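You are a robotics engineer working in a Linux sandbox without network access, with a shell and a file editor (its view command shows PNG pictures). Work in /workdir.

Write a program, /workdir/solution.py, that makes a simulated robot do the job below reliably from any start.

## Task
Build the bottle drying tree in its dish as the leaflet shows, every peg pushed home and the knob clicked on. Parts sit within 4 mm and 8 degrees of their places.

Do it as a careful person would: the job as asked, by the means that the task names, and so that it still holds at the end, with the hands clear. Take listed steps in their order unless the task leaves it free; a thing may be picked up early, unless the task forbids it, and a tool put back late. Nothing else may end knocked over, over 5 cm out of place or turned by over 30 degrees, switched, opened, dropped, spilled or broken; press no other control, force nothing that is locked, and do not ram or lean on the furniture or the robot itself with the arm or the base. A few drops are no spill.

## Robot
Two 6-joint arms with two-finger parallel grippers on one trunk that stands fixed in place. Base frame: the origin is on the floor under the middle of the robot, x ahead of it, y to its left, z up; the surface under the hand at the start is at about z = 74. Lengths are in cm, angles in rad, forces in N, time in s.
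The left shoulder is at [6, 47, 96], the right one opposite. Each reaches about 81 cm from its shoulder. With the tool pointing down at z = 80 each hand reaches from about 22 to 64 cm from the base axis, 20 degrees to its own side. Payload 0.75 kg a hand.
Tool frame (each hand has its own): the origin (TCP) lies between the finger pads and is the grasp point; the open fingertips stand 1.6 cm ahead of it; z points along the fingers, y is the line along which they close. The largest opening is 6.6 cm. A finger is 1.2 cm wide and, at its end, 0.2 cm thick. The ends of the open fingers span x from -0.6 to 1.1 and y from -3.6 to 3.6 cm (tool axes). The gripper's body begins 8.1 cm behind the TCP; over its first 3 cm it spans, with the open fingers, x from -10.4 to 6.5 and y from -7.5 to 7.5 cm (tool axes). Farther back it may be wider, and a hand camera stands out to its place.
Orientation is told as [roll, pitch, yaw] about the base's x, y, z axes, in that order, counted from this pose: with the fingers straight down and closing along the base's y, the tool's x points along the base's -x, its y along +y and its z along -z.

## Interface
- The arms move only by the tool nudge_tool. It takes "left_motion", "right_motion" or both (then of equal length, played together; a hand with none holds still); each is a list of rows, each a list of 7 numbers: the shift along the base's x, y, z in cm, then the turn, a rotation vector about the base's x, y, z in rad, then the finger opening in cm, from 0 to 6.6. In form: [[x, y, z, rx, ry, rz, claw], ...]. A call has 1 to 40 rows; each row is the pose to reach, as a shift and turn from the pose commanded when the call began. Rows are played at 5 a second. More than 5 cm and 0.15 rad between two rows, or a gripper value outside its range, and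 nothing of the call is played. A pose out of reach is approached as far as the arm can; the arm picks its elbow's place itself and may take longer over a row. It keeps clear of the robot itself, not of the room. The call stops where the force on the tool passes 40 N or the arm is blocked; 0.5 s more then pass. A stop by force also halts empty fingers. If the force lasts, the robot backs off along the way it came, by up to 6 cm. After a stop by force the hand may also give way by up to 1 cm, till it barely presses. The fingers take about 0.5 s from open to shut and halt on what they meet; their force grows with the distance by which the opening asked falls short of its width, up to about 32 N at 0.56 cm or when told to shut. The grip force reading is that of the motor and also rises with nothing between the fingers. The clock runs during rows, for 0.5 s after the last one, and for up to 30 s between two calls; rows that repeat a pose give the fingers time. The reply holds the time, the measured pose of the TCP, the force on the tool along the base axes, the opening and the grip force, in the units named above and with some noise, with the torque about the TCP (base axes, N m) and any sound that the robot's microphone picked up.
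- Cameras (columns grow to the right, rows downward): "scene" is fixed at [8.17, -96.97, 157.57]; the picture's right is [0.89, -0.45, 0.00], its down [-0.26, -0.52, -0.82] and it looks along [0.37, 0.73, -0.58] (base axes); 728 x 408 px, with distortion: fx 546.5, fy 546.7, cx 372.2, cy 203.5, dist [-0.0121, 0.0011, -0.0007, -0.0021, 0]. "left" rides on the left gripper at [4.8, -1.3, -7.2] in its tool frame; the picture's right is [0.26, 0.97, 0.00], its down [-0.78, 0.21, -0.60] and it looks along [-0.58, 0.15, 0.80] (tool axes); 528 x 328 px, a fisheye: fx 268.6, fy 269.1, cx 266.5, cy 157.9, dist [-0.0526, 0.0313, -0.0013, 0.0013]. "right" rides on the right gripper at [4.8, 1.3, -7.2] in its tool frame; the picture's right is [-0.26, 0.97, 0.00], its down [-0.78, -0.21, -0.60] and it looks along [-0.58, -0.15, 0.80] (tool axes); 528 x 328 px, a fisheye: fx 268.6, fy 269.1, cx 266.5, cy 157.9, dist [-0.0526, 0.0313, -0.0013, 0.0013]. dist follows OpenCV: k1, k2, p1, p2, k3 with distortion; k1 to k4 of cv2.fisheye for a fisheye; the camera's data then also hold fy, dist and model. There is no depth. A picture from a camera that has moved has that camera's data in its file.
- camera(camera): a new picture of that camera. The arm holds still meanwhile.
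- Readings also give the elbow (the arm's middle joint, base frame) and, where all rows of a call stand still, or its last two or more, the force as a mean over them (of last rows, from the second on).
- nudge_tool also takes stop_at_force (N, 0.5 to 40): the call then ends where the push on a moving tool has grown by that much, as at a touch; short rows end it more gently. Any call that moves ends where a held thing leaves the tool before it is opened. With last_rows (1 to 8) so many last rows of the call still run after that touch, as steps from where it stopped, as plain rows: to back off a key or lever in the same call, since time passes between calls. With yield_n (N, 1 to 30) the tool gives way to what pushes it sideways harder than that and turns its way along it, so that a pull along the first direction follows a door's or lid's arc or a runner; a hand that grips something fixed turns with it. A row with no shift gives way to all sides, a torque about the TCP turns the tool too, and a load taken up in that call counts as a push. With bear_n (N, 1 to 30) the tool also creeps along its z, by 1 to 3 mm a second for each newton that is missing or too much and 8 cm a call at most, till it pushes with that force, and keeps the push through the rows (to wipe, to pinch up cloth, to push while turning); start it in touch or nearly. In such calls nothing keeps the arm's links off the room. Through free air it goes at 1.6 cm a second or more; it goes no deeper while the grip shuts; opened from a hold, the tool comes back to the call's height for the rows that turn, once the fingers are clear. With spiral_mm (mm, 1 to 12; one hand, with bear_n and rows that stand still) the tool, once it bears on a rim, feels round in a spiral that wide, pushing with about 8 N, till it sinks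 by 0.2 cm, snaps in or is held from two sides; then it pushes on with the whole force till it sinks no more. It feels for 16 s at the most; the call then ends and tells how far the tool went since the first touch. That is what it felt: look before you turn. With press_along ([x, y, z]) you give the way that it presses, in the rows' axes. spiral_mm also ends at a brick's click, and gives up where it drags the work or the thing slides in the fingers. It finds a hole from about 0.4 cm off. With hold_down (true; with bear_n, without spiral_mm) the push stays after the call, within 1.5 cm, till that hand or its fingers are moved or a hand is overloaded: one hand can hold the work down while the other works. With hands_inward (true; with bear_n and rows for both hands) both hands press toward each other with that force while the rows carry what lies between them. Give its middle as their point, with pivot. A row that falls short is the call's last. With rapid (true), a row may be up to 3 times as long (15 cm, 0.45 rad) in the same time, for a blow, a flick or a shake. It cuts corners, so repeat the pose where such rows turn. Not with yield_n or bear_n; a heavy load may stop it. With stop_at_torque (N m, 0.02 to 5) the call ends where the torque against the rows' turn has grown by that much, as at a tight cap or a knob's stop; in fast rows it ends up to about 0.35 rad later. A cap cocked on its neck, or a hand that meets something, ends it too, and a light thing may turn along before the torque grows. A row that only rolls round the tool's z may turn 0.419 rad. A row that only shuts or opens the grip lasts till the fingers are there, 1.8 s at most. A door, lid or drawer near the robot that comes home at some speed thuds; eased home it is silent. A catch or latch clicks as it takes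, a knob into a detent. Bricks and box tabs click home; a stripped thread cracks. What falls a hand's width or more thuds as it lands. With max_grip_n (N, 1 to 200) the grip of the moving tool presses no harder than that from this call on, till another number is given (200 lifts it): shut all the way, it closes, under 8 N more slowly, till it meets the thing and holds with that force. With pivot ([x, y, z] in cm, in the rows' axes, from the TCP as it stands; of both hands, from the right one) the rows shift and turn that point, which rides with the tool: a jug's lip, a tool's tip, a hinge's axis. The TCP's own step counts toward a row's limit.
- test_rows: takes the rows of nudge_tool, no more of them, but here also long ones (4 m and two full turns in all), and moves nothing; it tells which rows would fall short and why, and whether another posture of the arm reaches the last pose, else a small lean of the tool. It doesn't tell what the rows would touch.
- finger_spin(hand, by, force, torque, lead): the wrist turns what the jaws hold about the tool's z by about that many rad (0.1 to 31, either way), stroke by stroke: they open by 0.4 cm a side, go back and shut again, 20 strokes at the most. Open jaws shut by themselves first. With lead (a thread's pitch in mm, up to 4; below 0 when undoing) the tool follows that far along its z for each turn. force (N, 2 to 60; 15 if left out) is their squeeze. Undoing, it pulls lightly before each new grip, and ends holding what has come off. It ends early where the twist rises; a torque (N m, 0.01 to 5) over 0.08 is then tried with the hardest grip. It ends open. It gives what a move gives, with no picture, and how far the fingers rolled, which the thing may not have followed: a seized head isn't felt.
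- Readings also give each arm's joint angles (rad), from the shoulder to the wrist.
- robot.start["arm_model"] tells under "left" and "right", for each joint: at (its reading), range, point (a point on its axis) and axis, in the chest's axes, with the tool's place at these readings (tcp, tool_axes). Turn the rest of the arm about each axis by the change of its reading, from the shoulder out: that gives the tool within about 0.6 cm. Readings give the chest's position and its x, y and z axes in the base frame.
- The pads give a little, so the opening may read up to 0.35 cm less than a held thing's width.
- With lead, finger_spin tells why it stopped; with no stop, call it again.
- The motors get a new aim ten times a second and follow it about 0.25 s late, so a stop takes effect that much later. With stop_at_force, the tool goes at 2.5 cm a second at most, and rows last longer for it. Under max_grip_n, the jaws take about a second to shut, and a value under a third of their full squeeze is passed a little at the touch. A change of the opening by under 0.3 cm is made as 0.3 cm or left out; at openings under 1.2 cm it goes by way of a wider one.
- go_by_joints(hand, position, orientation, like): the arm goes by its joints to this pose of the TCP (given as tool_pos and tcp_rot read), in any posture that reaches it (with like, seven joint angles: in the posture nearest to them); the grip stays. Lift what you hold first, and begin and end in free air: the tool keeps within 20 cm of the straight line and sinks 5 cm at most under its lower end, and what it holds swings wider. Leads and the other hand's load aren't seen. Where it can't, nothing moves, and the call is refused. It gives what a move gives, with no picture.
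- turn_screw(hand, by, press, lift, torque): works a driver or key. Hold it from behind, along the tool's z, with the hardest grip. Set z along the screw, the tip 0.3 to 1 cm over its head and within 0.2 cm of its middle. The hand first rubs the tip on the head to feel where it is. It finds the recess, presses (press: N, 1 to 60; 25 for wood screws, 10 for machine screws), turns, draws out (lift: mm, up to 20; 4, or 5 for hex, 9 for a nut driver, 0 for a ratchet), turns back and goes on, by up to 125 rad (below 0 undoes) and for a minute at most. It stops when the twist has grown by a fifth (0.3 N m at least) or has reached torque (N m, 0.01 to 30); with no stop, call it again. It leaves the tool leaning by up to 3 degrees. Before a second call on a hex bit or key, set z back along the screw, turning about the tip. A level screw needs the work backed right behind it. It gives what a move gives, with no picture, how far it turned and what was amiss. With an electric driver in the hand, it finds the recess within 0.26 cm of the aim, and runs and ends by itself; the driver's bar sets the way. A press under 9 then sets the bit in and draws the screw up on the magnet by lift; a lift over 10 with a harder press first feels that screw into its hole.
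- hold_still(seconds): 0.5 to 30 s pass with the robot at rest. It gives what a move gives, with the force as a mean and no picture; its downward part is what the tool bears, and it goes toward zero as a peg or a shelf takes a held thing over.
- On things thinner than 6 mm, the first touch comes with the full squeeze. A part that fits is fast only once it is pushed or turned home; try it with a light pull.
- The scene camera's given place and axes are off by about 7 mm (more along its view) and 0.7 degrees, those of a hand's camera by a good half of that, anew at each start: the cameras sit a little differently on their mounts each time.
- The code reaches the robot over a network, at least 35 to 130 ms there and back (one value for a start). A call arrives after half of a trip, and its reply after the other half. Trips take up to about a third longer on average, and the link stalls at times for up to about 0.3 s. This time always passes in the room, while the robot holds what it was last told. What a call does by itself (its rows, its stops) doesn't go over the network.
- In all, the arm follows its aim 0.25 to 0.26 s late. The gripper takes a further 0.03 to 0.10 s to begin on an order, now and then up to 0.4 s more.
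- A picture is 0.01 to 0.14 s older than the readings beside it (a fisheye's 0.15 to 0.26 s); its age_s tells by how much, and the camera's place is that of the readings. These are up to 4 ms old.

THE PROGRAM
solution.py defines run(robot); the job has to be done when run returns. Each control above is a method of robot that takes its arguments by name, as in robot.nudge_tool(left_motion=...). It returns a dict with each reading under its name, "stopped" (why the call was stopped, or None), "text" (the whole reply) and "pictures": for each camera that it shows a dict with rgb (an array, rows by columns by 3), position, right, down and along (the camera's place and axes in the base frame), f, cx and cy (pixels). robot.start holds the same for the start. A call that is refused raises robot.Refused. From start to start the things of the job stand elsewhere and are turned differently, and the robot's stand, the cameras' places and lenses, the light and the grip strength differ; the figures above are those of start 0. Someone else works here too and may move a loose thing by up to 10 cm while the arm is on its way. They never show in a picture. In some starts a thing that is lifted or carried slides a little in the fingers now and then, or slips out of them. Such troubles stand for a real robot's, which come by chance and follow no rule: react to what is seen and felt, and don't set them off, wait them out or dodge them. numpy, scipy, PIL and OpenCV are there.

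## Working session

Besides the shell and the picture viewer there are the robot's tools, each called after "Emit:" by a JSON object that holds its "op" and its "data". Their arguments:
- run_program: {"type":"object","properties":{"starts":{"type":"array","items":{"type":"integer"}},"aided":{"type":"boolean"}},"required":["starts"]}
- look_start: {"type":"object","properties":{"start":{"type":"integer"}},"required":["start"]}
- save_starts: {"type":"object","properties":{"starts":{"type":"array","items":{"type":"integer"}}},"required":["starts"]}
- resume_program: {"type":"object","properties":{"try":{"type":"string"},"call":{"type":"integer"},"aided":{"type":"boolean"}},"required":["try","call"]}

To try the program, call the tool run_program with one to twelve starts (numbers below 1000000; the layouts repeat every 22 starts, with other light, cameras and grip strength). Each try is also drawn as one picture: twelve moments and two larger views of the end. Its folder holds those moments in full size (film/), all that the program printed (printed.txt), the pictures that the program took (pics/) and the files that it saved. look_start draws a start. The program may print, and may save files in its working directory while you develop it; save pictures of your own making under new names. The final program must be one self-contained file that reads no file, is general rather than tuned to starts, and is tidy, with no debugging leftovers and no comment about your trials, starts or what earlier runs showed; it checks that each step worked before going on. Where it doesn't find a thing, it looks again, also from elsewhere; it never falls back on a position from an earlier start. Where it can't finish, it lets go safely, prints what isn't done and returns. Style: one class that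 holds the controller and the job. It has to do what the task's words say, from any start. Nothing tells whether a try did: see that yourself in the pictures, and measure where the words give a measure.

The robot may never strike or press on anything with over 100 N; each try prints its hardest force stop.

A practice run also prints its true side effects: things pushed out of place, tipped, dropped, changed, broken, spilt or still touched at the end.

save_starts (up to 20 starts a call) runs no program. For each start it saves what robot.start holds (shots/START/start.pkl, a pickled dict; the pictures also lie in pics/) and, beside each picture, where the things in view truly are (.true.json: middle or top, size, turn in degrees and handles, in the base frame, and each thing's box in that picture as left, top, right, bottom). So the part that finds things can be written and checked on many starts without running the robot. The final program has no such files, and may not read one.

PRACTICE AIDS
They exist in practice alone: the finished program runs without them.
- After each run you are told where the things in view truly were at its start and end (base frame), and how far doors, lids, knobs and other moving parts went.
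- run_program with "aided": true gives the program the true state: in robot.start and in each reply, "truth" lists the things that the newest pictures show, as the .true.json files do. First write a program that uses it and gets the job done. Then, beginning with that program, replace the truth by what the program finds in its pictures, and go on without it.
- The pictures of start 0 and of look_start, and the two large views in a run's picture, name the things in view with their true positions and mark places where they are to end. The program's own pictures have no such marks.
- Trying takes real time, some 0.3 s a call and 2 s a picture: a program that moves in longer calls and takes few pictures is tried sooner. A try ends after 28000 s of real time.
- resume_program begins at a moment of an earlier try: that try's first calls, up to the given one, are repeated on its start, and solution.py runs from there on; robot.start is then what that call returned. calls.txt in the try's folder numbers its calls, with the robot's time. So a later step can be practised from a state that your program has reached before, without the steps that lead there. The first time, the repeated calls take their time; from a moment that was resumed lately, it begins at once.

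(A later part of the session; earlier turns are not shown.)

```bash
cd /workdir; cat src/35_plans.py src/40_job.py src/zz_run.py
```

```text
    # ---------------------------------------------------------------- planning

    def holds(self, arm, parts):
        """For each style of grip the handiest way to grip one of these parts, as a task without a seat."""
        if arm.load:
            return [Record(arm=arm, part=part, hold=inverse(self.in_hand(arm)), cost=0.0)
                    for part in parts if part is arm.load.part]
        best = {}
        for part in parts:
            kit, obstacles, lying = KIT[part.kind], self.obstacles([part]), part in self.lying(part.kind)
            count = {"loose": 4 if part.kind == "hub" else 16, "built": 1}.get(part.state, 0)
            styles, opening = [(lean, 0.0, 0.6 * lean) for lean in (FALLEN_LEANS if lying else kit.leans)], kit.opening
            if lying and part.kind == "peg":
                styles, opening = CROSSWISE, NARROW
            for (lean, shift, cost), k in product(styles, range(count)):
                hold = hold_on(part.kind, lean, 2 * np.pi * k / count, shift)
                tool = part.frame @ hold
                if lying and tool[2, 2] > -0.76:
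                    continue
                if part.state == "loose":
                    cost += 4 * abs(tool[2, 1]) * (styles is CROSSWISE)
                    cost += self.effort(arm, [tool, raised(tool, -kit.retreat), shifted(tool, 3 * UP), shifted(tool, 9 * UP)],
                                        opening, obstacles, floor=min(BOARD, tool[2, 3] - 2.2))
                if cost < (best[lean, shift].cost if (lean, shift) in best else np.inf):
                    best[lean, shift] = Record(arm=arm, part=part, hold=hold, opening=opening, cost=cost)
        return list(best.values())

    def handiest(self, parts):
        """The tasks, best first, with which either hand can hold one of these parts."""
        return sorted((task for arm in self.arms.values() for task in self.holds(arm, parts)), key=lambda task: task.cost)

    def placings(self, holds, parent, seat, motion=STILL):
        """The tasks, best first, that bring a part in one of these holds to a seat on the tree after a motion of it."""
        tasks = []
        for task in holds:
            part, kit = task.part, KIT[task.part.kind]
            obstacles = self.obstacles([part] + [parent] * (part.kind == "knob"), motion)
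            count = 4 if part.keyed else 16
            angles, costs = 2 * np.pi * np.arange(count) / count, np.zeros(count)
            if part.kind == "peg":
                angles, costs = np.pi + PEG_SPINS - np.arctan2(-task.hold[0, 1], task.hold[1, 1]), 0.3 * abs(PEG_SPINS)
            targets = [motion @ parent.frame @ spun(seat, angle) for angle in angles]
            costs += [self.effort(task.arm, [target @ task.hold, raised(target @ task.hold, -kit.retreat),
                                             raised(target, kit.way + 4) @ task.hold], kit.opening, obstacles)
                      for target in targets]
            if part.kind == "cup" and not part.keyed:
                costs += min(costs.reshape(4, 4).min(0).max(), 6)
            tasks += [Record(**{**vars(task), "cost": task.cost + cost}, parent=parent, seat=spun(seat, angle),
                             tool=target @ task.hold, aside=(0, 0), caught=False, eyes=[task.arm])
                      for angle, target, cost in zip(angles, targets, costs) if cost < np.inf]
        return sorted(tasks, key=lambda task: task.cost)

    def plan_part(self, part, parent):
        """The best task that puts a part on the top of the tree, or None."""
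        height = {"dish": DISH_SEAT, "hub": HUB_SEAT, "cup": CUP_SEAT}[parent.kind]
        seat = pose(about_z(QUARTER / 2 * (parent.kind == "hub")), height * UP)
        return next(iter(self.placings(self.handiest([part]), parent, seat)), None)

    def plan_pair(self, hub):
        """The tasks for the next two opposite pegs of a hub, and by how much the tree has to turn for them."""
        pegs = {round(np.arctan2(peg.seat[1, 3], peg.seat[0, 3]) / QUARTER) % 4: peg
                for peg in self.built if peg.parent is hub and peg.kind == "peg"}
        undone = [k for k in range(4) if not all(j in pegs and self.finished(pegs[j]) for j in (k, (k + 2) % 4))]
        begun = [k for k in undone if k in pegs or (k + 2) % 4 in pegs]
        ready = [peg for peg in self.those("peg", "loose", "held") if peg not in self.lying("peg")]
        spare = {arm.name: self.holds(arm, ready) for arm in self.arms.values()}
        choices = []
        for k in begun or undone:
            facing = heading(hub.frame) + k * QUARTER
            choices += [(0.0, 0.0, k)] * bool(np.sin(facing) > 0.6)
            choices += [(1 + 0.2 * abs(spin) + 0.3 * abs(self.turned() + spin) + 9 * (spin * self.barred > 0), spin, k)
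                        for spin in wrapped(PAIR_HEADINGS - facing) if 0.1 < abs(spin) < 2.2]
        best = (np.inf, None, 0.0)
        for cost, spin, k in sorted(choices):
            if cost >= best[0]:
                break
            sides = [self.placings(self.holds(arm, [pegs[j]]) if j in pegs else spare[arm.name], hub,
                                   raised(socket_frame(j), -SOCKET_DEPTH), swing_about(self.dish.frame, spin))[:8]
                     for arm, j in zip(self.arms.values(), (k, (k + 2) % 4))]
            for task in sides[0] + sides[1]:
                task.balls = self.arm_balls(task.arm, self.joints_for(task.arm, task.tool), KIT["peg"].opening)
            for pair in product(*sides):
                gap = gap_between(pair[0].balls, pair[1].balls)
                total = cost + pair[0].cost + pair[1].cost + max(3 - gap, 0)
                if gap > 1.2 and total < best[0] and pair[0].part is not pair[1].part:
                    best = (total, list(pair), spin)
        return best[1:]

    def plan_stroke(self, hub, motions, least, leads=(0,)):
        """The task with which an arm grips the top post to take the tree through at least so many of these
        motions, or None. Its lead numbers the motion at which it grips, its count tells how many it manages."""
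        kit, best = KIT["hub"], (np.inf, None)
        obstacles = [self.obstacles([hub], motion) for motion in motions]
        for arm, lean, k, lead in product(self.arms.values(), STROKE_LEANS, range(4), leads):
            hold, worst = hold_on("hub", lean, k * QUARTER, 0.1), 0.0
            for count in () if arm.load else range(lead + 1, len(motions) + 1):
                tool = motions[count - 1] @ hub.frame @ hold
                worst = max(worst, self.effort(arm, [tool, raised(tool, -kit.retreat)], kit.opening, obstacles[count - 1]))
                if worst == np.inf:
                    break
                cost = worst + lean + 0.4 * lead + 1.5 * (count < len(motions)) + 0.4 * (len(motions) - count)
                if count >= min(least, len(motions)) and cost < best[0]:
                    ahead = pose(about_z(heading(motions[lead]))) @ hold
                    best = (cost, Record(arm=arm, part=hub, hold=ahead, opening=kit.opening, lead=lead, count=count))
        return best[1]

    def plan_shift(self):
        """A short free shift of the dish after which both arms reach well round the tree; zero if they do now."""
        middle = self.dish.frame[:3, 3]

        def stretch(shift):
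            reaches = np.array([np.linalg.norm((middle + shift - arm.shoulder)[:2]) for arm in self.arms.values()])
            return max(reaches.min() - 60, 0) + max(reaches.max() - 68, 0) + 0.3 * np.linalg.norm(shift)

        shifts = [length * about_z(angle)[:, 0] for length in (2.5, 3.2, 3.8) for angle in np.arange(1.9, 4.5, 0.2)]
        free = [shift for shift in shifts
                if all(self.vacant("dish", middle + shift * share, 1.5, self.dish) for share in (0.5, 1))]
        return min([np.zeros(3)] + free, key=stretch)

    def plan_stand(self, task, suits):
        """A free place, nearest first, on which a part in this hold can be put down and which suits, or None."""
        arm, part, kit = task.arm, task.part, KIT[task.part.kind]
        obstacles, middle, rest, margin = self.obstacles([part]), self.dish.frame[:3, 3], STILL, 2.5
        if crosswise(part, task.hold):
            rotation = about_y(QUARTER) @ about_z(-np.arctan2(task.hold[1, 2], task.hold[0, 2]))
            rest, margin = pose(rotation, [-PEG_LENGTH / 2, 0, 1.4]), 4.0
        places = [np.array([x, middle[1] + y, BOARD]) for y in range(-22, 23, 4)
                  for x in np.arange(max(self.leaflet_foot() - 25, 24), self.leaflet_foot() - 6, 4)]
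        for place in sorted(places, key=lambda place: np.linalg.norm(place - self.parking(arm)[:3, 3] * [1.6, 0.3, 1])):
            if not self.vacant(part.kind, place, margin, part):
                continue
            frames = [pose(about_z(k * QUARTER / 4), place) @ rest for k in range(16)]
            costs = [self.effort(arm, [frame @ task.hold, raised(frame @ task.hold, -kit.retreat),
                                       shifted(frame, 5 * UP) @ task.hold], kit.opening, obstacles) for frame in frames]
            if min(costs) < 3 and suits(part, frames[np.argmin(costs)]):
                return frames[np.argmin(costs)]
        return None

    def plan_takeover(self, arm, tool):
        """The best task with which the other hand takes the peg that an arm offers in a pose, or None."""
        other, kit, frame = self.other(arm), KIT["peg"], tool @ self.in_hand(arm)
        obstacles, tasks = np.vstack([self.obstacles() + [0, 0, 0, 2],
                                      self.arm_balls(arm, self.joints_for(arm, tool), kit.width)]), []
        for (lean, shift, cost), k in product(TAKING_OVER, range(8)):
            hold = hold_on("peg", lean, k * QUARTER / 2, shift)
            if self.strain(self.joints_for(other, frame @ hold)) < np.inf:
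                cost += max(self.effort(other, [frame @ hold, raised(frame @ hold, -kit.retreat)], opening, obstacles)
                            for opening in (kit.width, kit.opening))
                tasks.append(Record(arm=other, part=arm.load.part, hold=hold, opening=kit.opening, cost=cost))
        return min((task for task in tasks if task.cost < np.inf), key=lambda task: task.cost, default=None)

    def plan_offer(self, arm):
        """The pose in which an arm best offers its peg to the other hand, or None."""
        obstacles, offers, best = self.obstacles(), [], (np.inf, None)
        for place, yaw, lean, roll in product(SHOW_PLACES, (0.3, 0.8, 1.3), (0.2, 0.7, 1.2), np.arange(-2.4, 2.5, 0.6)):
            tool = pose(hand_turn(yaw * arm.sign, lean) @ about_z(roll), place - 4 * UP)
            offers.append((self.effort(arm, [tool, raised(tool, -KIT["peg"].retreat)], OPEN, obstacles, 4.5), tool))
        for cost, tool in sorted(offers, key=lambda offer: offer[0])[:150]:
            task = self.plan_takeover(arm, tool) if cost < np.inf else None
            if task and cost + task.cost < best[0]:
                best = (cost + task.cost, tool)
        return best[1]

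    # ---------------------------------------------------------------- the job

    def set_aside(self, arm):
        """Frees a hand."""
        frame = self.plan_stand(self.holds(arm, [arm.load.part])[0], lambda *_: True)
        if frame is None:
            raise Trouble(f"there is no place for the {arm.load.part.kind}")
        self.put_down(arm, frame)

    def relay(self, part, suits):
        """Stands a part on a place that suits. False if there is no way to do that."""
        for task in self.handiest([part]):
            frame = self.plan_stand(task, suits)
            if frame is not None:
                self.take([task])
                self.withdraw()
                self.put_down(task.arm, frame)
                return True
        return False

    def need(self, kind):
        """Raises the trouble that there is no part of a kind to go on with, and has missing ones sought again."""
        missing = self.those(kind, "missing", "glimpsed")
        for part in missing:
            part.sought = False
        raise Trouble(f"a {kind} is not to be found" if missing else f"no {kind} can be brought to its seat")

    def add_part(self, parts, kind, parent):
        """One move towards having one of these parts on the top of the tree; the most awkward hub goes first."""
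        def suits(part, frame):
            before, part.frame = part.frame, frame
            task, part.frame = self.plan_part(part, parent), before
            return task is not None

        parts = [part for part in parts if part.state == "held"] or parts
        tasks = [task for task in (self.plan_part(part, parent) for part in parts) if task]
        if not tasks:
            laden = [arm for arm in self.arms.values() if arm.load]
            if laden:
                self.set_aside(laden[0])
            elif not any(self.relay(part, suits) for part in parts if part.state == "loose"):
                self.need(kind)
            return
        task = max(tasks, key=lambda task: task.cost)
        if task.part.state == "loose":
            self.take([task])
        elif kind == "cup" and not task.part.keyed:
            self.key_cup(task.arm)
        else:
            self.assemble([task])

    def regrip(self, arm):
        """One move towards holding a peg from its tip."""
        if self.other(arm).load:
            self.set_aside(self.other(arm))
            return
        self.watch(arm)
        tool = self.plan_offer(arm)
        if tool is None:
            self.set_aside(arm)
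        else:
            self.hand_over(arm, tool)

    def add_pegs(self, hub):
        """One move towards the next two pegs. They go in together, so that their pushes do not tip the tree.

        A lying peg is picked up when that is easy, or when there is no other.
        """
        laden = [arm for arm in self.arms.values() if arm.load]
        for arm in laden:
            if crosswise(arm.load.part, inverse(self.in_hand(arm))):
                self.regrip(arm)
                return
        tasks, spin = self.plan_pair(hub)
        fallen = [] if laden or spin else self.handiest(self.lying("peg"))
        if fallen and (tasks is None or fallen[0].cost < 2.5):
            self.take(fallen[:1])
        elif tasks is None and not laden:
            self.need("peg")
        elif tasks is None or spin and laden and (len(laden) == 2 or self.barred):
            self.set_aside(laden[0])
        elif spin:
            self.turn_tree(hub, spin)
        elif any(task.part.state == "loose" for task in tasks):
            self.take([task for task in tasks if task.part.state == "loose"])
        else:
            self.barred = 0
            self.assemble(tasks)

    def home(self, part):
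        return self.clicked if part.kind == "knob" else not part.proud

    def finished(self, part):
        """Whether a built part is home, or more pressing would not help."""
        return self.home(part) or part.pressings >= 3

    def undone(self, done):
        """What the leaflet still asks for."""
        home = [part.kind for part in self.built if done(part)]
        return {kind: KIT[kind].count - home.count(kind) for kind in ("hub", "peg", "cup", "knob")
                if home.count(kind) < KIT[kind].count}

    def step(self):
        """Does the next thing that the state of the job calls for."""
        self.withdraw()
        for arm in self.arms.values():
            if not arm.calibrated:
                self.calibrate(arm)
        if self.dish.state != "loose" or not all(part.sought for part in self.unfound()):
            self.search()
        stack = [self.dish] + [part for part in self.built if part.kind != "peg"]
        top = stack[-1]
        pegs = [part for part in self.built if part.kind == "peg" and part.parent is top and self.finished(part)]
        if self.dish.state != "loose":
            self.need("dish")
        elif not self.dish.keyed:
            self.key_dish()
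        elif not self.finished(top):
            self.add_part([top], top.kind, top.parent)
        elif top.kind == "hub" and self.site is None:
            self.draw_near(top)
        elif top.kind == "hub" and len(pegs) < 4:
            self.add_pegs(top)
        elif STACK[len(stack)] == "cup" and abs(self.turned()) > 0.35 and self.idle < 7:
            self.turn_tree(top, -self.turned())
        else:
            self.add_part(self.those(STACK[len(stack)], "loose", "held"), STACK[len(stack)], top)

    def attempt(self, action, *arguments):
        try:
            action(*arguments)
        except (Trouble, self.robot.Refused) as trouble:
            print("Setback:", trouble)

    def clear_hands(self):
        self.attempt(self.withdraw)
        for arm in self.arms.values():
            for _ in range(3):
                if arm.load:
                    self.attempt(self.set_aside, arm)
                    self.attempt(self.withdraw)
            self.attempt(self.travel, arm, self.parking(arm))

    def build(self):
        """Works until the tree is finished, or until many moves in a row have brought it no further."""
        least = np.inf
        while self.undone(self.finished) and self.idle < 16:
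            self.attempt(self.step)
            left = sum(self.undone(self.finished).values())
            least, self.idle = min(least, left), (self.idle + 1) * (left >= least)
        self.clear_hands()
        left = ", ".join(f"{count} x {kind}" for kind, count in self.undone(self.home).items())
        print(f"Not in place: {left}." if left else "The drying tree is built.")


def run(robot):
    builder = TreeBuilder(robot)
    builder.wake()
    builder.build()
```

```bash
cd /workdir; cat src/dev.py; cat x1.py; cat rp.py; cat ed.py; cat mo.py
```

```text
import pickle,os,time,traceback
np.set_printoptions(precision=2,suppress=True,linewidth=200)
RESUME=None
MAXSTEPS=999
MAXTROUBLE=5
MAXREAL=3000
class Done(BaseException): pass
class Spy:
    def __init__(s,robot):
        s.r=robot; s.start=robot.start; s.Refused=robot.Refused; s.n=0; s.truth=robot.start.get('truth'); s.log=[]
    def __getattr__(s,k):
        f=getattr(s.r,k)
        def g(**kw):
            o=f(**kw); s.n+=1; s.truth=o.get('truth',s.truth)
            if k=='camera': s.log.append((s.n,k,kw,o))
            return o
        return g
def F(v,d=2): return '('+' '.join('%.*f'%(d,x) for x in v)+')'
def nm(p): return p.kind+str((p.slot-42)//6)
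class Dev(TreeBuilder):
    def __init__(s,robot):
        s.robot=Spy(robot); s.steps=0; s.nstep=0; s.troubles=0
        os.makedirs('ov',exist_ok=True); os.makedirs('st',exist_ok=True); s.out=open('dev.txt','w'); s.det=open('det.txt','w'); s.t0=time.time()
        if RESUME:
            s.robot.n,d=pickle.load(open(RESUME,'rb')); s.__dict__.update(d); s.nstep-=1; [vars(s).setdefault(k,0) for k in('lag','barred','idle')]
        else: super().__init__(s.robot); s.wake()
    def say(s,*a):
        for f in (s.out,s.det): print('[%d]'%s.robot.n,*a,file=f,flush=True)
    def detail(s,*a): print('[%d]  '%s.robot.n,*a,file=s.det,flush=True)
    def note(s,reply):
        super().note(reply)
        if reply['stopped'] or reply.get('heard'): s.say('  !!',reply['stopped'],reply.get('heard'))
        a=getattr(s,'moving',None)
        if a and (a.load or s.h0 is not None):
            if s.h0 is None: s.h0=s.t_grip
            s.detail('mv hand %.1f z%.2f'%(np.degrees(heading(s.tool(a)@inverse(s.h0))),(s.tool(a)-s.h0)[2,3]),'w',s.width(a),'f',F(reply[a.name+'_wrist_force'],0),s.tree())
        if 'out of reach' in reply['text']: s.say('  !! reach',[(k[:5],v[:150]) for k,v in reply.items() if 'out of reach' in k])
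    def checkpoint(s,name):
        d={k:v for k,v in s.__dict__.items() if k not in('robot','out','det','lastfit','t0','steps','troubles')}
        pickle.dump((s.robot.n,d),open(f'st/{name}.pkl','wb'))
    def step(s):
        s.n0=s.robot.n; s.nstep+=1; s.checkpoint('%d'%s.robot.n); s.steps+=1
        if s.steps>MAXSTEPS or s.troubles>=MAXTROUBLE or time.time()-s.t0>MAXREAL: raise Done()
        s.detail('STEP t=%.0f real %.0f'%(s.reading['t'],time.time()-s.t0)); s.n0=s.robot.n
        down=['%s%s t%s y%d'%(t['name'].split()[-1],F(t['centre'],1),t.get('tilt'),t['yaw']) for t in s.robot.truth or [] if t['centre'][2]<78.3 and t['name'].split()[-1] in('peg','hub') or t['name'].split()[-1] in('cup','knob','dish') and t.get('tilt',0)>20 and t['centre'][2]<80]
        if down and down!=getattr(s,'down',0): s.say('  DOWN',down); s.down=down
        super().step()
    def attempt(s,f,*a):
        try: f(*a)
        except (Trouble,s.robot.Refused) as e: s.troubles+=1; s.say('TROUBLE',e,'/'.join(dict.fromkeys(x.name for x in traceback.extract_tb(e.__traceback__)[1:])))
    def new_view(s,arm,picture,width):
        v=super().new_view(arm,picture,width); v.n=s.robot.n; v.big=cv2.resize(picture['rgb'],None,fx=2,fy=2,interpolation=cv2.INTER_CUBIC); v.txt=[]; return v
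    def mark(s,v,places,c):
        for p in places: cv2.circle(v.big,(int(p[0]*2+1),int(p[1]*2+1)),1,c,-1)
    def save(s,v): cv2.imwrite('ov/%04d.jpg'%v.n,v.big[::-1,::-1,::-1])
    def align(s,*a,**k):
        f=s.lastfit=super().align(*a,**k)
        if f: f.places=s.pixels(a[0],carry(nudged(a[2],f.twist),f.points)); f.redness=0
        return f
    def creamy(s,*a): s.lastfit.redness=t=super().creamy(*a); return t
    def true_of(s,p):
        T=[t for t in s.robot.truth or [] if t['name'].split()[-1]==p.kind]
        if not T: return ''
        c=carry(s.place_of(p),UP*{'dish':2.1,'hub':3.5,'peg':4.1,'cup':2.4,'knob':1.8}[p.kind]); t=min(T,key=lambda t:np.linalg.norm(c-t['centre']))
        if np.linalg.norm(c-t['centre'])>4: return 'T?'
        return 'T'+F(c-t['centre'],1)+('y%.0f'%np.degrees(wrapped(heading(s.place_of(p))-np.radians(t['yaw']),QUARTER)) if p.keyed else '')+('t%d'%t['tilt'] if t['tilt'] and p.kind!='peg' else '')
    def track(s,v,p):
        old=p.frame; s.lastfit=None; ok=super().track(v,p); f=s.lastfit
        if f is not None and f.count>=30:
            s.mark(v,f.places,(0,255,0) if ok else (255,128,0))
            if not ok or p.kind!='peg' or f.surprise>12: v.txt.append('%s%s n%d sh%.2f r%.1f su%.0f d%.2f %s'%('' if ok else 'X',nm(p),f.count,f.share,f.redness,f.surprise,np.linalg.norm(p.frame[:3,3]-old[:3,3]),s.true_of(p) if ok else ''))
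        return ok
    def track_load(s,v):
        l=v.arm.load; old=l.frame; ok=super().track_load(v); f=s.lastfit; m=s.true_mount(v.arm); tw=twist_between(m@old,m@l.frame)
        if f is not None: s.mark(v,f.places,(0,255,255) if ok else (255,0,0)); v.txt.append('LOAD%s n%d sh%.2f su%.0f %s%s'%('' if ok else 'X',f.count,f.share,f.surprise,F(tw[:3]*57,0),F(tw[3:])))
        if not ok or np.linalg.norm(carry(m@l.frame@inverse(m@old),PAD)-PAD)>.3 or np.linalg.norm(tw[:3])>.07: s.say('  load',v.arm.name,nm(l.part),v.txt[-1:] )
        return ok
    def try_place(s,v,p,place):
        s.lastfit=None; super().try_place(v,p,place); f=s.lastfit; ok=p.state=='glimpsed'
        if f is not None: s.mark(v,f.places,(255,255,0) if ok else (255,0,255)); v.txt.append('%s%s%s n%d sh%.2f su%.0f'%('+' if ok else '-',nm(p),F(place[:2,3],0)+('t%.1f'%tilt_of(place) if tilt_of(place) else ''),f.count,f.share,f.surprise))
    def watch(s,a):
        before=[p.state for p in s.parts]; v=super().watch(a); s.save(v); s.detail('see',a.name[0],' | '.join(v.txt))
        for p,b in zip(s.parts,before):
            if p.state=='missing' and b!='missing': s.say('  gone',nm(p),b,F(p.frame[:2,3],0))
        return v
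    def find_fingers(s,v):
        ok=super().find_fingers(v); s.detail('fingers',v.arm.name,ok,len(v.arm.pads_seen),v.arm.errors[15:18]); return ok
    def key_spin(s,v,frame,outline):
        r=super().key_spin(v,frame,outline); s.say('  key',v.arm.name,r and '%.0f'%np.degrees(r))
        if r is not None: f=spun(frame,r); s.mark(v,s.pixels(v,carry(f,outline(f)[0])),(255,0,255))
        s.save(v); return r
    def search(s):
        super().search(); s.say('search: unfound',[nm(p) for p in s.unfound()],' '.join(nm(p)+F(p.frame[:2,3],0) for p in s.those(None,'loose') if p.kind not in('peg','holder')))
    def take(s,T):
        (s.say if any(tilt_of(t.part.frame)>LYING and t.part.state=='loose' or t.part.frame[2,3]>85 and t.part.state=='loose' for t in T) else s.detail)('take@%d'%s.n0,*['%s %s lean %.2f s%.1f c%.1f %s%s %s'%(t.arm.name,nm(t.part),np.arccos(min(1,-t.hold[2,2])),carry(t.hold,PAD)[2],getattr(t,'cost',0),F(t.part.frame[:3,3],1),F(t.part.frame[:3,2]),s.true_of(t.part)) for t in T]); super().take(T)
    def grip(s,A,o):
        super().grip(A,o)
        if o==0: s.detail('grip',[s.width(a) for a in A])
    def note_load(s,t):
        miss=twist_between(inverse(t.hold),inverse(s.tool(t.arm))@t.part.frame); c=carry(inverse(s.tool(t.arm))@t.part.frame@t.hold,PAD)-PAD
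        (s.say if np.linalg.norm(c)>.3 else s.detail)('  got',t.arm.name[0],nm(t.part),'off',F(c),F(miss[:3]*57,0),'w',s.width(t.arm)); s.t_grip=s.tool(t.arm); super().note_load(t)
    def shake(s,moves,*a,**k):
        super().shake(moves,*a,**k)
        if getattr(s,'pressing',None): s.pressing[1].append('%.0fN '%np.linalg.norm(moves[0][2])+''.join(F(s.off_seat(t)) for t in s.pressing[0]))
    def line_up(s,T):
        s.pressing=(T,[])
        try: super().line_up(T)
        finally: L=s.pressing[1]; s.pressing=None; s.detail('line_up',' '.join(x[3:] for x in L[-4:]))
    def press(s,T,trial):
        s.pressing=(T,['from '+''.join(F(s.off_seat(t)) for t in T)]); r=None
        try: r=super().press(T,trial); return r
        finally:
            L=s.pressing[1]; s.pressing=None; s.detail('press','\n      '.join(L)); s.say('  press',r,L[0][5:],'->',L[-1])
    def assemble(s,T):
        s.say('assemble@%d'%s.n0,*['%s %s c%.1f'%(t.arm.name[0],nm(t.part),t.cost) for t in T],'t=%.0f'%s.reading['t']); super().assemble(T)
    def leave(s,T):
        if T: s.say('  leave',*['%.2f'%s.off_seat(t)[2] for t in T])
        super().leave(T)
    def check_seats(s,A,P):
        P0=list(P); super().check_seats(A,P)
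        s.say('  seat',*[nm(p)+F((inverse(p.parent.frame@p.seat)@p.frame)[:3,3])+(' PROUD' if p.proud else '') for p in P0],s.true_of(P0[0]) if len(P0)==1 else '')
    def move_tree(s,t,M):
        n=s.n0; s.moving=t.arm; s.h0=None
        try: super().move_tree(t,M)
        finally: s.moving=None
        M=M[-1]; s.say('move@%d'%n,t.arm.name[0],'lean %.1f'%np.arccos(min(1,-t.hold[2,2])),'lead %d by %.0f'%(t.lead,np.degrees(heading(M[-1]))),'turned %.0f'%np.degrees(s.turned()),F(s.dish.frame[:2,3],1),s.true_of(t.part),s.tree())
    def tree(s):
        T=sorted([t for t in s.robot.truth or [] if t['name'].split()[-1] in('hub','dish') and np.linalg.norm(np.subtract(t['centre'][:2],s.dish.frame[:2,3]))<4],key=lambda t:t['centre'][2])
        return 'true yaws '+' '.join('%d%s%s'%(t['yaw'],'/t%d'%t['tilt'] if t['tilt'] else '','/z%.1f'%t['centre'][2] if round(t['centre'][2],1) not in(77.1,81.1,86.5,91.9) else '') for t in T) if T else ''
    def final(s):
        T=s.robot.truth
        if not T: return ''
        k=lambda n:[t for t in T if t['name'].split()[-1]==n]
        if not k('dish'): return 'no dish'
        d=np.array(k('dish')[0]['centre']); H=sorted(k('hub'),key=lambda t:t['centre'][2]); out=[]
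        for p in [p for p in k('peg') if np.hypot(*(p['centre']-d)[:2])<7]:
            h=min(H,key=lambda h:abs(h['centre'][2]+1.5-p['centre'][2])); v=np.subtract(p['centre'],h['centre'])
            out.append((np.hypot(*v[:2])-4.65)*.66+(v[2]-1.5)*.75)
        d0=[t for t in s.robot.start['truth'] if t['name'].endswith('dish')]
        return 'pegs %d proud max %.2f'%(len(out),max(out+[-9]))+' z'+F([t['centre'][2] for t in H+k('cup')+k('knob')],1)+' '+s.tree()+(' dish moved %.1f %d'%(np.linalg.norm(d-d0[0]['centre']),k('dish')[0]['yaw']-d0[0]['yaw']) if d0 else '')
    def hand_over(s,a,tool):
        p=a.load.part; h=inverse(s.in_hand(a)); s.say('hand_over@%d'%s.n0,a.name,nm(p),'s=%.1f lean %.2f'%(carry(h,PAD)[2],np.arccos(-h[2,2])),F(tool[:3,3],0)); super().hand_over(a,tool)
    def sort_ends(s,v,p):
        z=p.frame[:3,2]; super().sort_ends(v,p)
        if z@p.frame[:3,2]<0: s.say('  flipped',nm(p))
    def put_down(s,a,f): s.say('put_down',nm(a.load.part),F(f[:2,3],0)); super().put_down(a,f)
    def lose(s,a): s.say('  LOST',nm(a.load.part),F(s.tool(a)[:3,3],0)); super().lose(a)
def job(s): s.build()
def run(robot):
    s=Dev(robot)
    try: job(s)
    except Done: pass
    except Exception: s.say(traceback.format_exc()); print(traceback.format_exc())
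    s.say('END t=%.0f real %.0f'%(s.reading['t'],time.time()-s.t0),s.undone(s.home),s.final())
    pickle.dump(s.robot.log,open('log.pkl','wb'))
MAXTROUBLE=30; MAXREAL=3000; PEGS=4; PDROP=.6; KINDS=('peg',)
class Dev(Dev):
    fuse=None
    def note_load(s,t):
        if not hasattr(s,'rng'): s.rng=np.random.default_rng(int(abs(s.reading['left_tool_pos'][0])*100))
        if t.part.kind in KINDS and t.part.state=='loose' and not getattr(t.part,'dropped',0) and s.fuse is None and s.rng.uniform()<PDROP: s.fuse=t.arm.name; t.part.dropped=1
        super().note_load(t)
    def travel(s,a,g):
        s.go=a.load and s.fuse==a.name and a.name
        try: super().travel(a,g)
        finally: s.go=None
    def play(s,paths,**o):
        h=getattr(s,'go',None)
        if not h or h not in paths: return super().play(paths,**o)
        a=s.arms[h]; P=paths[h]; s.go=s.fuse=None; k=max(1,int(len(P)*s.rng.uniform(.1,.65)))
        super().play({h:P[:k]}); a.opening=2.2; super().play({h:(P[k:]+P[-1:]*3)[:3]}); s.say('DROP',nm(a.load.part),F(s.tool(a)[:3,3],0)); s.grip([a],0); return False
    def step(s):
        if len(s.those('peg','built'))>=PEGS and PEGS<12 and not s.lying('peg'): raise Done()
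        super().step()
"""offline replay helper: st(run,n) -> Dev state without robot; pic(run,n) -> camera reply"""
import pickle,sys,numpy as np,os,cv2,time
import solution as S
sys.modules['__main__'].__dict__.update({k:v for k,v in S.__dict__.items() if not k.startswith('__')})
class R0: 
    n=0; truth=None
    class Refused(Exception): pass
def st(run,n):
    s=S.Dev.__new__(S.Dev); s.robot=R0(); s.robot.n,d=pickle.load(open(f'/workdir/runs/{run}/st/{n}.pkl','rb')); s.__dict__.update(d); [vars(s).setdefault(k,0) for k in("lag","barred","idle")]
    s.out=open('/dev/null','w'); s.det=sys.stdout; s.t0=time.time(); os.makedirs('/workdir/ov',exist_ok=True); return s
_L={}
def pic(run,n):
    if run not in _L: _L[run]={m:o for m,c,k,o in pickle.load(open(f'/workdir/runs/{run}/log.pkl','rb'))}
    return _L[run][n]
def use(s,run,n):
    o=pic(run,n); s.robot.n=n; s.robot.truth=o.get('truth'); s.robot.camera=lambda camera:o
    if 'left_tool_pos' in o: s.reading=o
    return s.arms[list(o['pictures'])[0]]
def sub(f, a, b):
    s=open('/workdir/src/'+f).read()
    assert s.count(a) == 1, (f, s.count(a), a)
    open('/workdir/src/'+f,'w').write(s.replace(a, b))
def cut(file,a,b,new):
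    s=open('/workdir/src/'+file).read(); i=s.index(a); j=s.index(b,i) if b else len(s); open('/workdir/src/'+file,'w').write(s[:i]+new+s[j:])
import sys,glob,cv2,numpy as np
ims=[]
for a in sys.argv[1:]:
    r,n=a.split(':'); im=cv2.imread(f'/workdir/runs/{r}/ov/{int(n):04d}.jpg'); im=cv2.resize(im,None,fx=.6,fy=.6,interpolation=cv2.INTER_AREA); cv2.putText(im,a[-10:],(5,20),0,.6,(0,255,255),2); ims.append(im)
while len(ims)%2: ims.append(ims[0]*0)
cv2.imwrite('/workdir/v/a.png',np.vstack([np.hstack(ims[i:i+2]) for i in range(0,len(ims),2)]))
```

```bash
cd /workdir; cat runs/036_start7/dev.txt | cut -c1-220 | head -90; ls runs/036_start7/st | sort -n | tr '\n' ' '
```

```text
[58] search: unfound [] dish0(54 5) hub13(47 -15) hub14(54 25) hub15(35 21) cup16(34 4) knob17(36 -9)
[60]   key left 10
[62]   key left 10
[72] assemble@71 r hub13 c0.9 t=112
[92]   press True (-0.00 0.03 1.53) -> 4N (-0.00 0.10 0.14)
[95]   leave 0.25
[99]   seat hub13(-0.04 0.03 0.06) T(-0.1 -0.2 0.0)y-1
[114] move@99 l lean 0.5 lead 0 by 0 turned 1 (51.6 6.0) T(-0.2 -0.1 -0.0)y-1 true yaws 9 10
[127] assemble@126 l peg8 c0.1 r peg2 c0.9 t=210
[129] DROP peg8 (48 24 88)
[130]   LOST peg8 (48 24 88)
[130] TROUBLE a part slipped out of the fingers step/add_pegs/assemble/line_up/travel/through/perform
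[130]   DOWN ['peg(49.5 20.9 75.8) t93 y-161']
[134]   flipped peg8
[134] search: unfound [] dish0(52 6) hub14(54 25) hub15(35 21) cup16(34 4) knob17(36 -9)
[144] assemble@143 l peg9 c0.1 r peg2 c0.9 t=238
[146] DROP peg9 (50 18 88)
[147]   LOST peg9 (50 18 88)
[147] TROUBLE a part slipped out of the fingers step/add_pegs/assemble/line_up/travel/through/perform
[147]   DOWN ['peg(52.0 21.6 75.8) t93 y11', 'peg(39.4 28.4 75.8) t93 y128']
[153]   gone peg8 loose (48 25)
[189] search: unfound ['peg8'] dish0(52 6) hub14(55 25) hub15(35 21) cup16(34 4) knob17(36 -9)
[199] assemble@198 l peg11 c0.1 r peg2 c0.8 t=334
[201] DROP peg11 (46 21 85)
[202]   LOST peg11 (46 21 85)
[202] TROUBLE a part slipped out of the fingers step/add_pegs/assemble/line_up/travel/through/perform
[202]   DOWN ['peg(40.9 19.7 75.8) t93 y131', 'peg(52.0 21.6 75.8) t93 y11', 'peg(39.4 28.4 75.8) t93 y128']
[206] search: unfound [] dish0(52 6) hub14(54 25) hub15(35 21) cup16(34 4) knob17(36 -9)
[216] assemble@215 l peg12 c0.1 r peg2 c0.8 t=363
[239]   press True (0.08 0.15 1.83)(0.01 0.07 1.87) -> 12N (0.10 0.14 -0.17)(0.24 0.22 0.04)
[242]   leave -0.01 0.12
[246]   seat peg12(0.02 0.03 0.21) peg2(0.03 0.00 0.06) 
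[246]   DOWN ['peg(40.9 19.7 75.8) t93 y131', 'peg(52.1 21.6 75.8) t93 y12', 'peg(39.4 28.4 75.8) t93 y128']
[262] move@246 l lean 0.6 lead 0 by 57 turned 57 (50.6 5.4) T(-0.0 -0.0 -0.1)y-0 true yaws 65 65
[262] take@262 left peg8 lean 1.57 s3.5 c1.4 (36.5 25.9 76.0)(0.75 0.65 -0.06) T(0.2 0.2 -0.1)
[271]   DOWN ['peg(40.9 19.7 75.8) t93 y131', 'peg(52.1 21.6 75.8) t93 y12', 'peg(39.5 28.4 75.8) t93 y129']
[273] hand_over@271 left peg8 s=3.7 lean 1.56 (30 0 106)
[275] take@271 right peg8 lean 0.35 s5.8 c3.4 (31.9 3.3 107.0)(-0.35 -0.91 -0.21) T(-0.3 -0.0 0.2)
[285]   DOWN ['peg(40.9 19.7 75.8) t93 y131', 'peg(52.1 21.6 75.8) t93 y12']
[296] assemble@295 l peg10 c0.8 r peg8 c0.3 t=534
[298]   !! None thud
[298] DROP peg10 (54 14 90)
[299]   LOST peg10 (54 14 90)
[299] TROUBLE a part slipped out of the fingers step/add_pegs/assemble/line_up/travel/through/perform
[299]   DOWN ['peg(40.9 19.7 75.8) t93 y131', 'peg(52.2 21.6 75.8) t93 y15', 'peg(46.8 16.6 75.8) t93 y67']
[303]   gone peg10 glimpsed (51 26)
[352] search: unfound ['peg10'] dish0(51 5) hub14(54 25) hub15(35 21) cup16(34 4) knob17(36 -9)
[357]   gone peg10 glimpsed (44 23)
[406] search: unfound ['peg10'] dish0(51 5) hub14(54 25) hub15(35 21) cup16(34 4) knob17(36 -9)
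[406] assemble@361 l peg7 c0.6 r peg8 c0.2 t=724
[431]   press True (0.16 -0.12 2.00)(-0.20 0.26 1.96) -> 18N (0.09 -0.08 -0.01)(-0.29 0.11 -0.52)
[434]   load right peg8 ['LOAD n151 sh0.84 su11 (0 -1 -0)(-0.17 -0.02 -0.27)']
[434]   leave 0.02 -0.13
[438]   seat peg7(0.00 0.00 0.02) peg8(0.02 0.01 0.17) 
[440]   gone peg10 glimpsed (51 26)
[474]   gone peg10 glimpsed (21 -1)
[482]   gone peg10 glimpsed (25 -7)
[490] search: unfound ['peg10'] dish0(51 5) hub14(54 25) hub15(35 21) cup16(34 4) knob17(36 -9)
[544] search: unfound ['peg10'] dish0(51 5) hub15(35 21) cup16(34 4) knob17(36 -9)
[544] assemble@499 l hub14 c0.0 t=990
[564]   press True (0.02 0.01 1.63) -> 4N (0.00 -0.03 0.22)
[567]   leave 0.25
[571]   seat hub14(0.01 -0.02 0.08) T(-0.0 0.1 -0.0)y-1
[571]   DOWN ['peg(40.9 19.7 75.8) t93 y131', 'peg(51.9 21.5 75.8) t93 y15', 'peg(46.8 16.6 75.8) t93 y67']
[571] take@571 left peg11 lean 1.57 s3.5 c1.6 (43.8 22.6 76.0)(-0.71 -0.70 -0.06) T(-0.0 0.0 -0.0)
[580]   DOWN ['peg(40.8 19.8 75.8) t92 y132', 'peg(51.9 21.5 75.8) t93 y15', 'peg(46.8 16.6 75.8) t93 y67']
[582] hand_over@580 left peg11 s=3.6 lean 1.56 (30 -8 106)
[585] take@580 right peg11 lean 0.00 s5.8 c2.9 (33.1 -7.1 106.4)(-0.87 -0.44 -0.23) T(-0.2 -0.0 -0.0)
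[595]   DOWN ['peg(51.9 21.5 75.8) t93 y15', 'peg(46.8 16.6 75.8) t93 y67']
[596] put_down peg11 (45 -9)
[623] assemble@622 l peg11 c0.3 r peg4 c0.6 t=1165
[645]   press True (0.14 0.08 1.98)(-0.09 0.01 1.89) -> 15N (0.34 -0.16 -0.17)(0.01 0.12 0.07)
[648]   flipped peg10
[648]   leave -0.02 0.12
[652]   seat peg11(-0.03 0.01 0.13) peg4(0.02 -0.00 0.10) 
[652] take@652 left peg9 lean 1.57 s3.5 c2.6 (51.3 25.7 75.9)(0.21 -0.98 -0.03) T(0.2 0.2 -0.0)
[663]   DOWN ['peg(51.9 21.4 75.8) t93 y15', 'peg(46.8 16.6 75.8) t93 y67']
[665] hand_over@663 left peg9 s=3.5 lean 1.58 (30 8 106)
[668] take@663 right peg9 lean 0.00 s5.8 c2.5 (30.6 9.9 103.2)(0.06 -0.73 0.68) T(-0.2 -0.1 0.1)
[678]   DOWN ['peg(46.8 16.6 75.8) t93 y67']
[679] put_down peg9 (45 -9)
[691] TROUBLE no peg can be brought to its seat step/add_pegs/need
[691] TROUBLE no peg can be brought to its seat step/add_pegs/need
[691] TROUBLE no peg can be brought to its seat step/add_pegs/need
[691] TROUBLE no peg can be brought to its seat step/add_pegs/need
[691] TROUBLE no peg can be brought to its seat step/add_pegs/need
[691] TROUBLE no peg can be brought to its seat step/add_pegs/need
[691] TROUBLE no peg can be brought to its seat step/add_pegs/need
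[691] TROUBLE no peg can be brought to its seat step/add_pegs/need
[691] TROUBLE no peg can be brought to its seat step/add_pegs/need
2.pkl 62.pkl 71.pkl 99.pkl 114.pkl 126.pkl 130.pkl 143.pkl 147.pkl 198.pkl 202.pkl 215.pkl 246.pkl 262.pkl 271.pkl 285.pkl 295.pkl 299.pkl 361.pkl 438.pkl 499.pkl 571.pkl 580.pkl 595.pkl 608.pkl 622.pkl 652.pkl 663.pkl 678.pkl 691.pkl 
```

```bash
cd /workdir; grep -n "^\[30[0-9]\]\|^\[31[0-9]\]" runs/036_start7/det.txt | cut -c1-400; python3 mo.py 036_start7:301 036_start7:303 036_start7:305 036_start7:307 2>&1 | tail -1; ls runs/036_start7/ov | sed -n '95,110p' | tr '\n' ' '
```

```text
232:[301]   see l dish0 n345 sh0.97 r0.0 su2 d0.09 T(0.0 -0.1 -0.1)y-0 | hub14 n269 sh0.89 r0.0 su4 d0.00 T(-0.1 0.0 -0.0)y0 | hub13 n71 sh0.65 r0.0 su3 d0.06 T(-0.2 -0.2 -0.1)y3 | -peg10(46 17) n71 sh0.42 su1 | -peg10(37 -3) n76 sh0.34 su1 | -peg10(69 -5) n78 sh0.19 su1 | -peg10(67 10) n80 sh0.00 su1 | +peg10(51 26)t1.6 n67 sh0.88 su0
233:[303]   see l dish0 n161 sh0.95 r0.0 su1 d0.02 T(-0.1 -0.2 -0.1)y1 | hub14 n340 sh0.82 r0.0 su3 d0.00 T(-0.1 0.0 -0.0)y0 | -peg10(46 18) n119 sh0.00 su1 | -peg10(66 11) n80 sh0.00 su2 | -peg10(69 9) n80 sh0.00 su2 | -peg10(51 29) n91 sh0.00 su2
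234:[303]   gone peg10 glimpsed (51 26)
235:[305]   see l dish0 n243 sh0.95 r0.0 su2 d0.02 T(-0.1 -0.1 -0.1)y1 | hub13 n215 sh0.75 r0.0 su6 d0.01 T(-0.1 -0.1 -0.1)y1 | hub14 n243 sh0.89 r0.0 su3 d0.00 T(-0.1 0.0 -0.0)y0 | -peg10(45 16) n58 sh0.47 su2 | -peg10(68 5) n80 sh0.00 su4
236:[307]   see l dish0 n347 sh0.92 r0.0 su1 d0.01 T(-0.1 -0.1 -0.1)y1 | hub15 n90 sh0.86 r0.0 su0 d0.00 T(-0.1 0.0 -0.0)y0 | hub14 n121 sh0.90 r0.0 su0 d0.00 T(-0.1 0.0 -0.0)y0 | cup16 n184 sh0.94 r0.0 su8 d0.01  | -peg10(43 18) n83 sh0.43 su4 | -peg10(66 10) n80 sh0.00 su2 | -peg10(63 -3) n25 sh0.68 su2
237:[309]   see l dish0 n163 sh0.99 r0.0 su1 d0.01 T(-0.1 -0.1 -0.1)y1 | hub13 n224 sh0.84 r0.0 su7 d0.03 T(-0.1 -0.1 -0.1)y1 | -peg10(39 -5) n80 sh0.38 su0 | -peg10(65 -7) n80 sh0.00 su1 | -peg10(70 -5) n80 sh0.00 su1 | -peg10(68 10) n92 sh0.00 su1 | -peg10(59 -5) n34 sh0.00 su1 | -peg10(72 -8) n79 sh0.24 su3
238:[311]   see l dish0 n276 sh0.96 r0.0 su3 d0.01 T(-0.1 -0.1 -0.1)y0 | hub14 n215 sh0.87 r0.0 su1 d0.00 T(-0.1 0.0 -0.0)y0 | -peg10(42 19) n82 sh0.45 su0
239:[313]   see l dish0 n249 sh0.96 r0.0 su2 d0.01 T(-0.1 -0.1 -0.1)y0 | hub14 n218 sh0.86 r0.0 su0 d0.00 T(-0.1 0.0 -0.0)y0 | -peg10(51 22) n73 sh0.40 su0 | -peg10(50 24) n47 sh0.00 su1
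240:[315]   see l dish0 n233 sh0.95 r0.0 su2 d0.01 T(-0.1 -0.1 -0.1)y0 | hub15 n339 sh0.89 r0.0 su0 d0.00 T(-0.1 0.0 -0.0)y0 | -peg10(42 20) n79 sh0.42 su3 | -peg10(34 -2) n63 sh0.41 su1 | -peg10(35 -4) n80 sh0.35 su2 | -peg10(30 7) n76 sh0.55 su1 | -peg10(30 23) n66 sh0.35 su2 | -peg10(30 19) n91 sh0.36 su0
241:[318]   see l dish0 n212 sh0.80 r0.0 su2 d0.01 T(-0.1 -0.1 -0.1)y0 | hub15 n265 sh0.86 r0.0 su1 d0.00 T(-0.1 0.0 -0.0)y0 | cup16 n197 sh0.94 r0.0 su9 d0.01  | -peg10(39 -24) n49 sh0.92 su1 | -peg10(32 -6) n78 sh0.40 su2 | -peg10(33 16) n80 sh0.00 su1
0277.jpg 0280.jpg 0288.jpg 0291.jpg 0301.jpg 0303.jpg 0305.jpg 0307.jpg 0309.jpg 0311.jpg 0313.jpg 0315.jpg 0318.jpg 0320.jpg 0322.jpg 0324.jpg 
```

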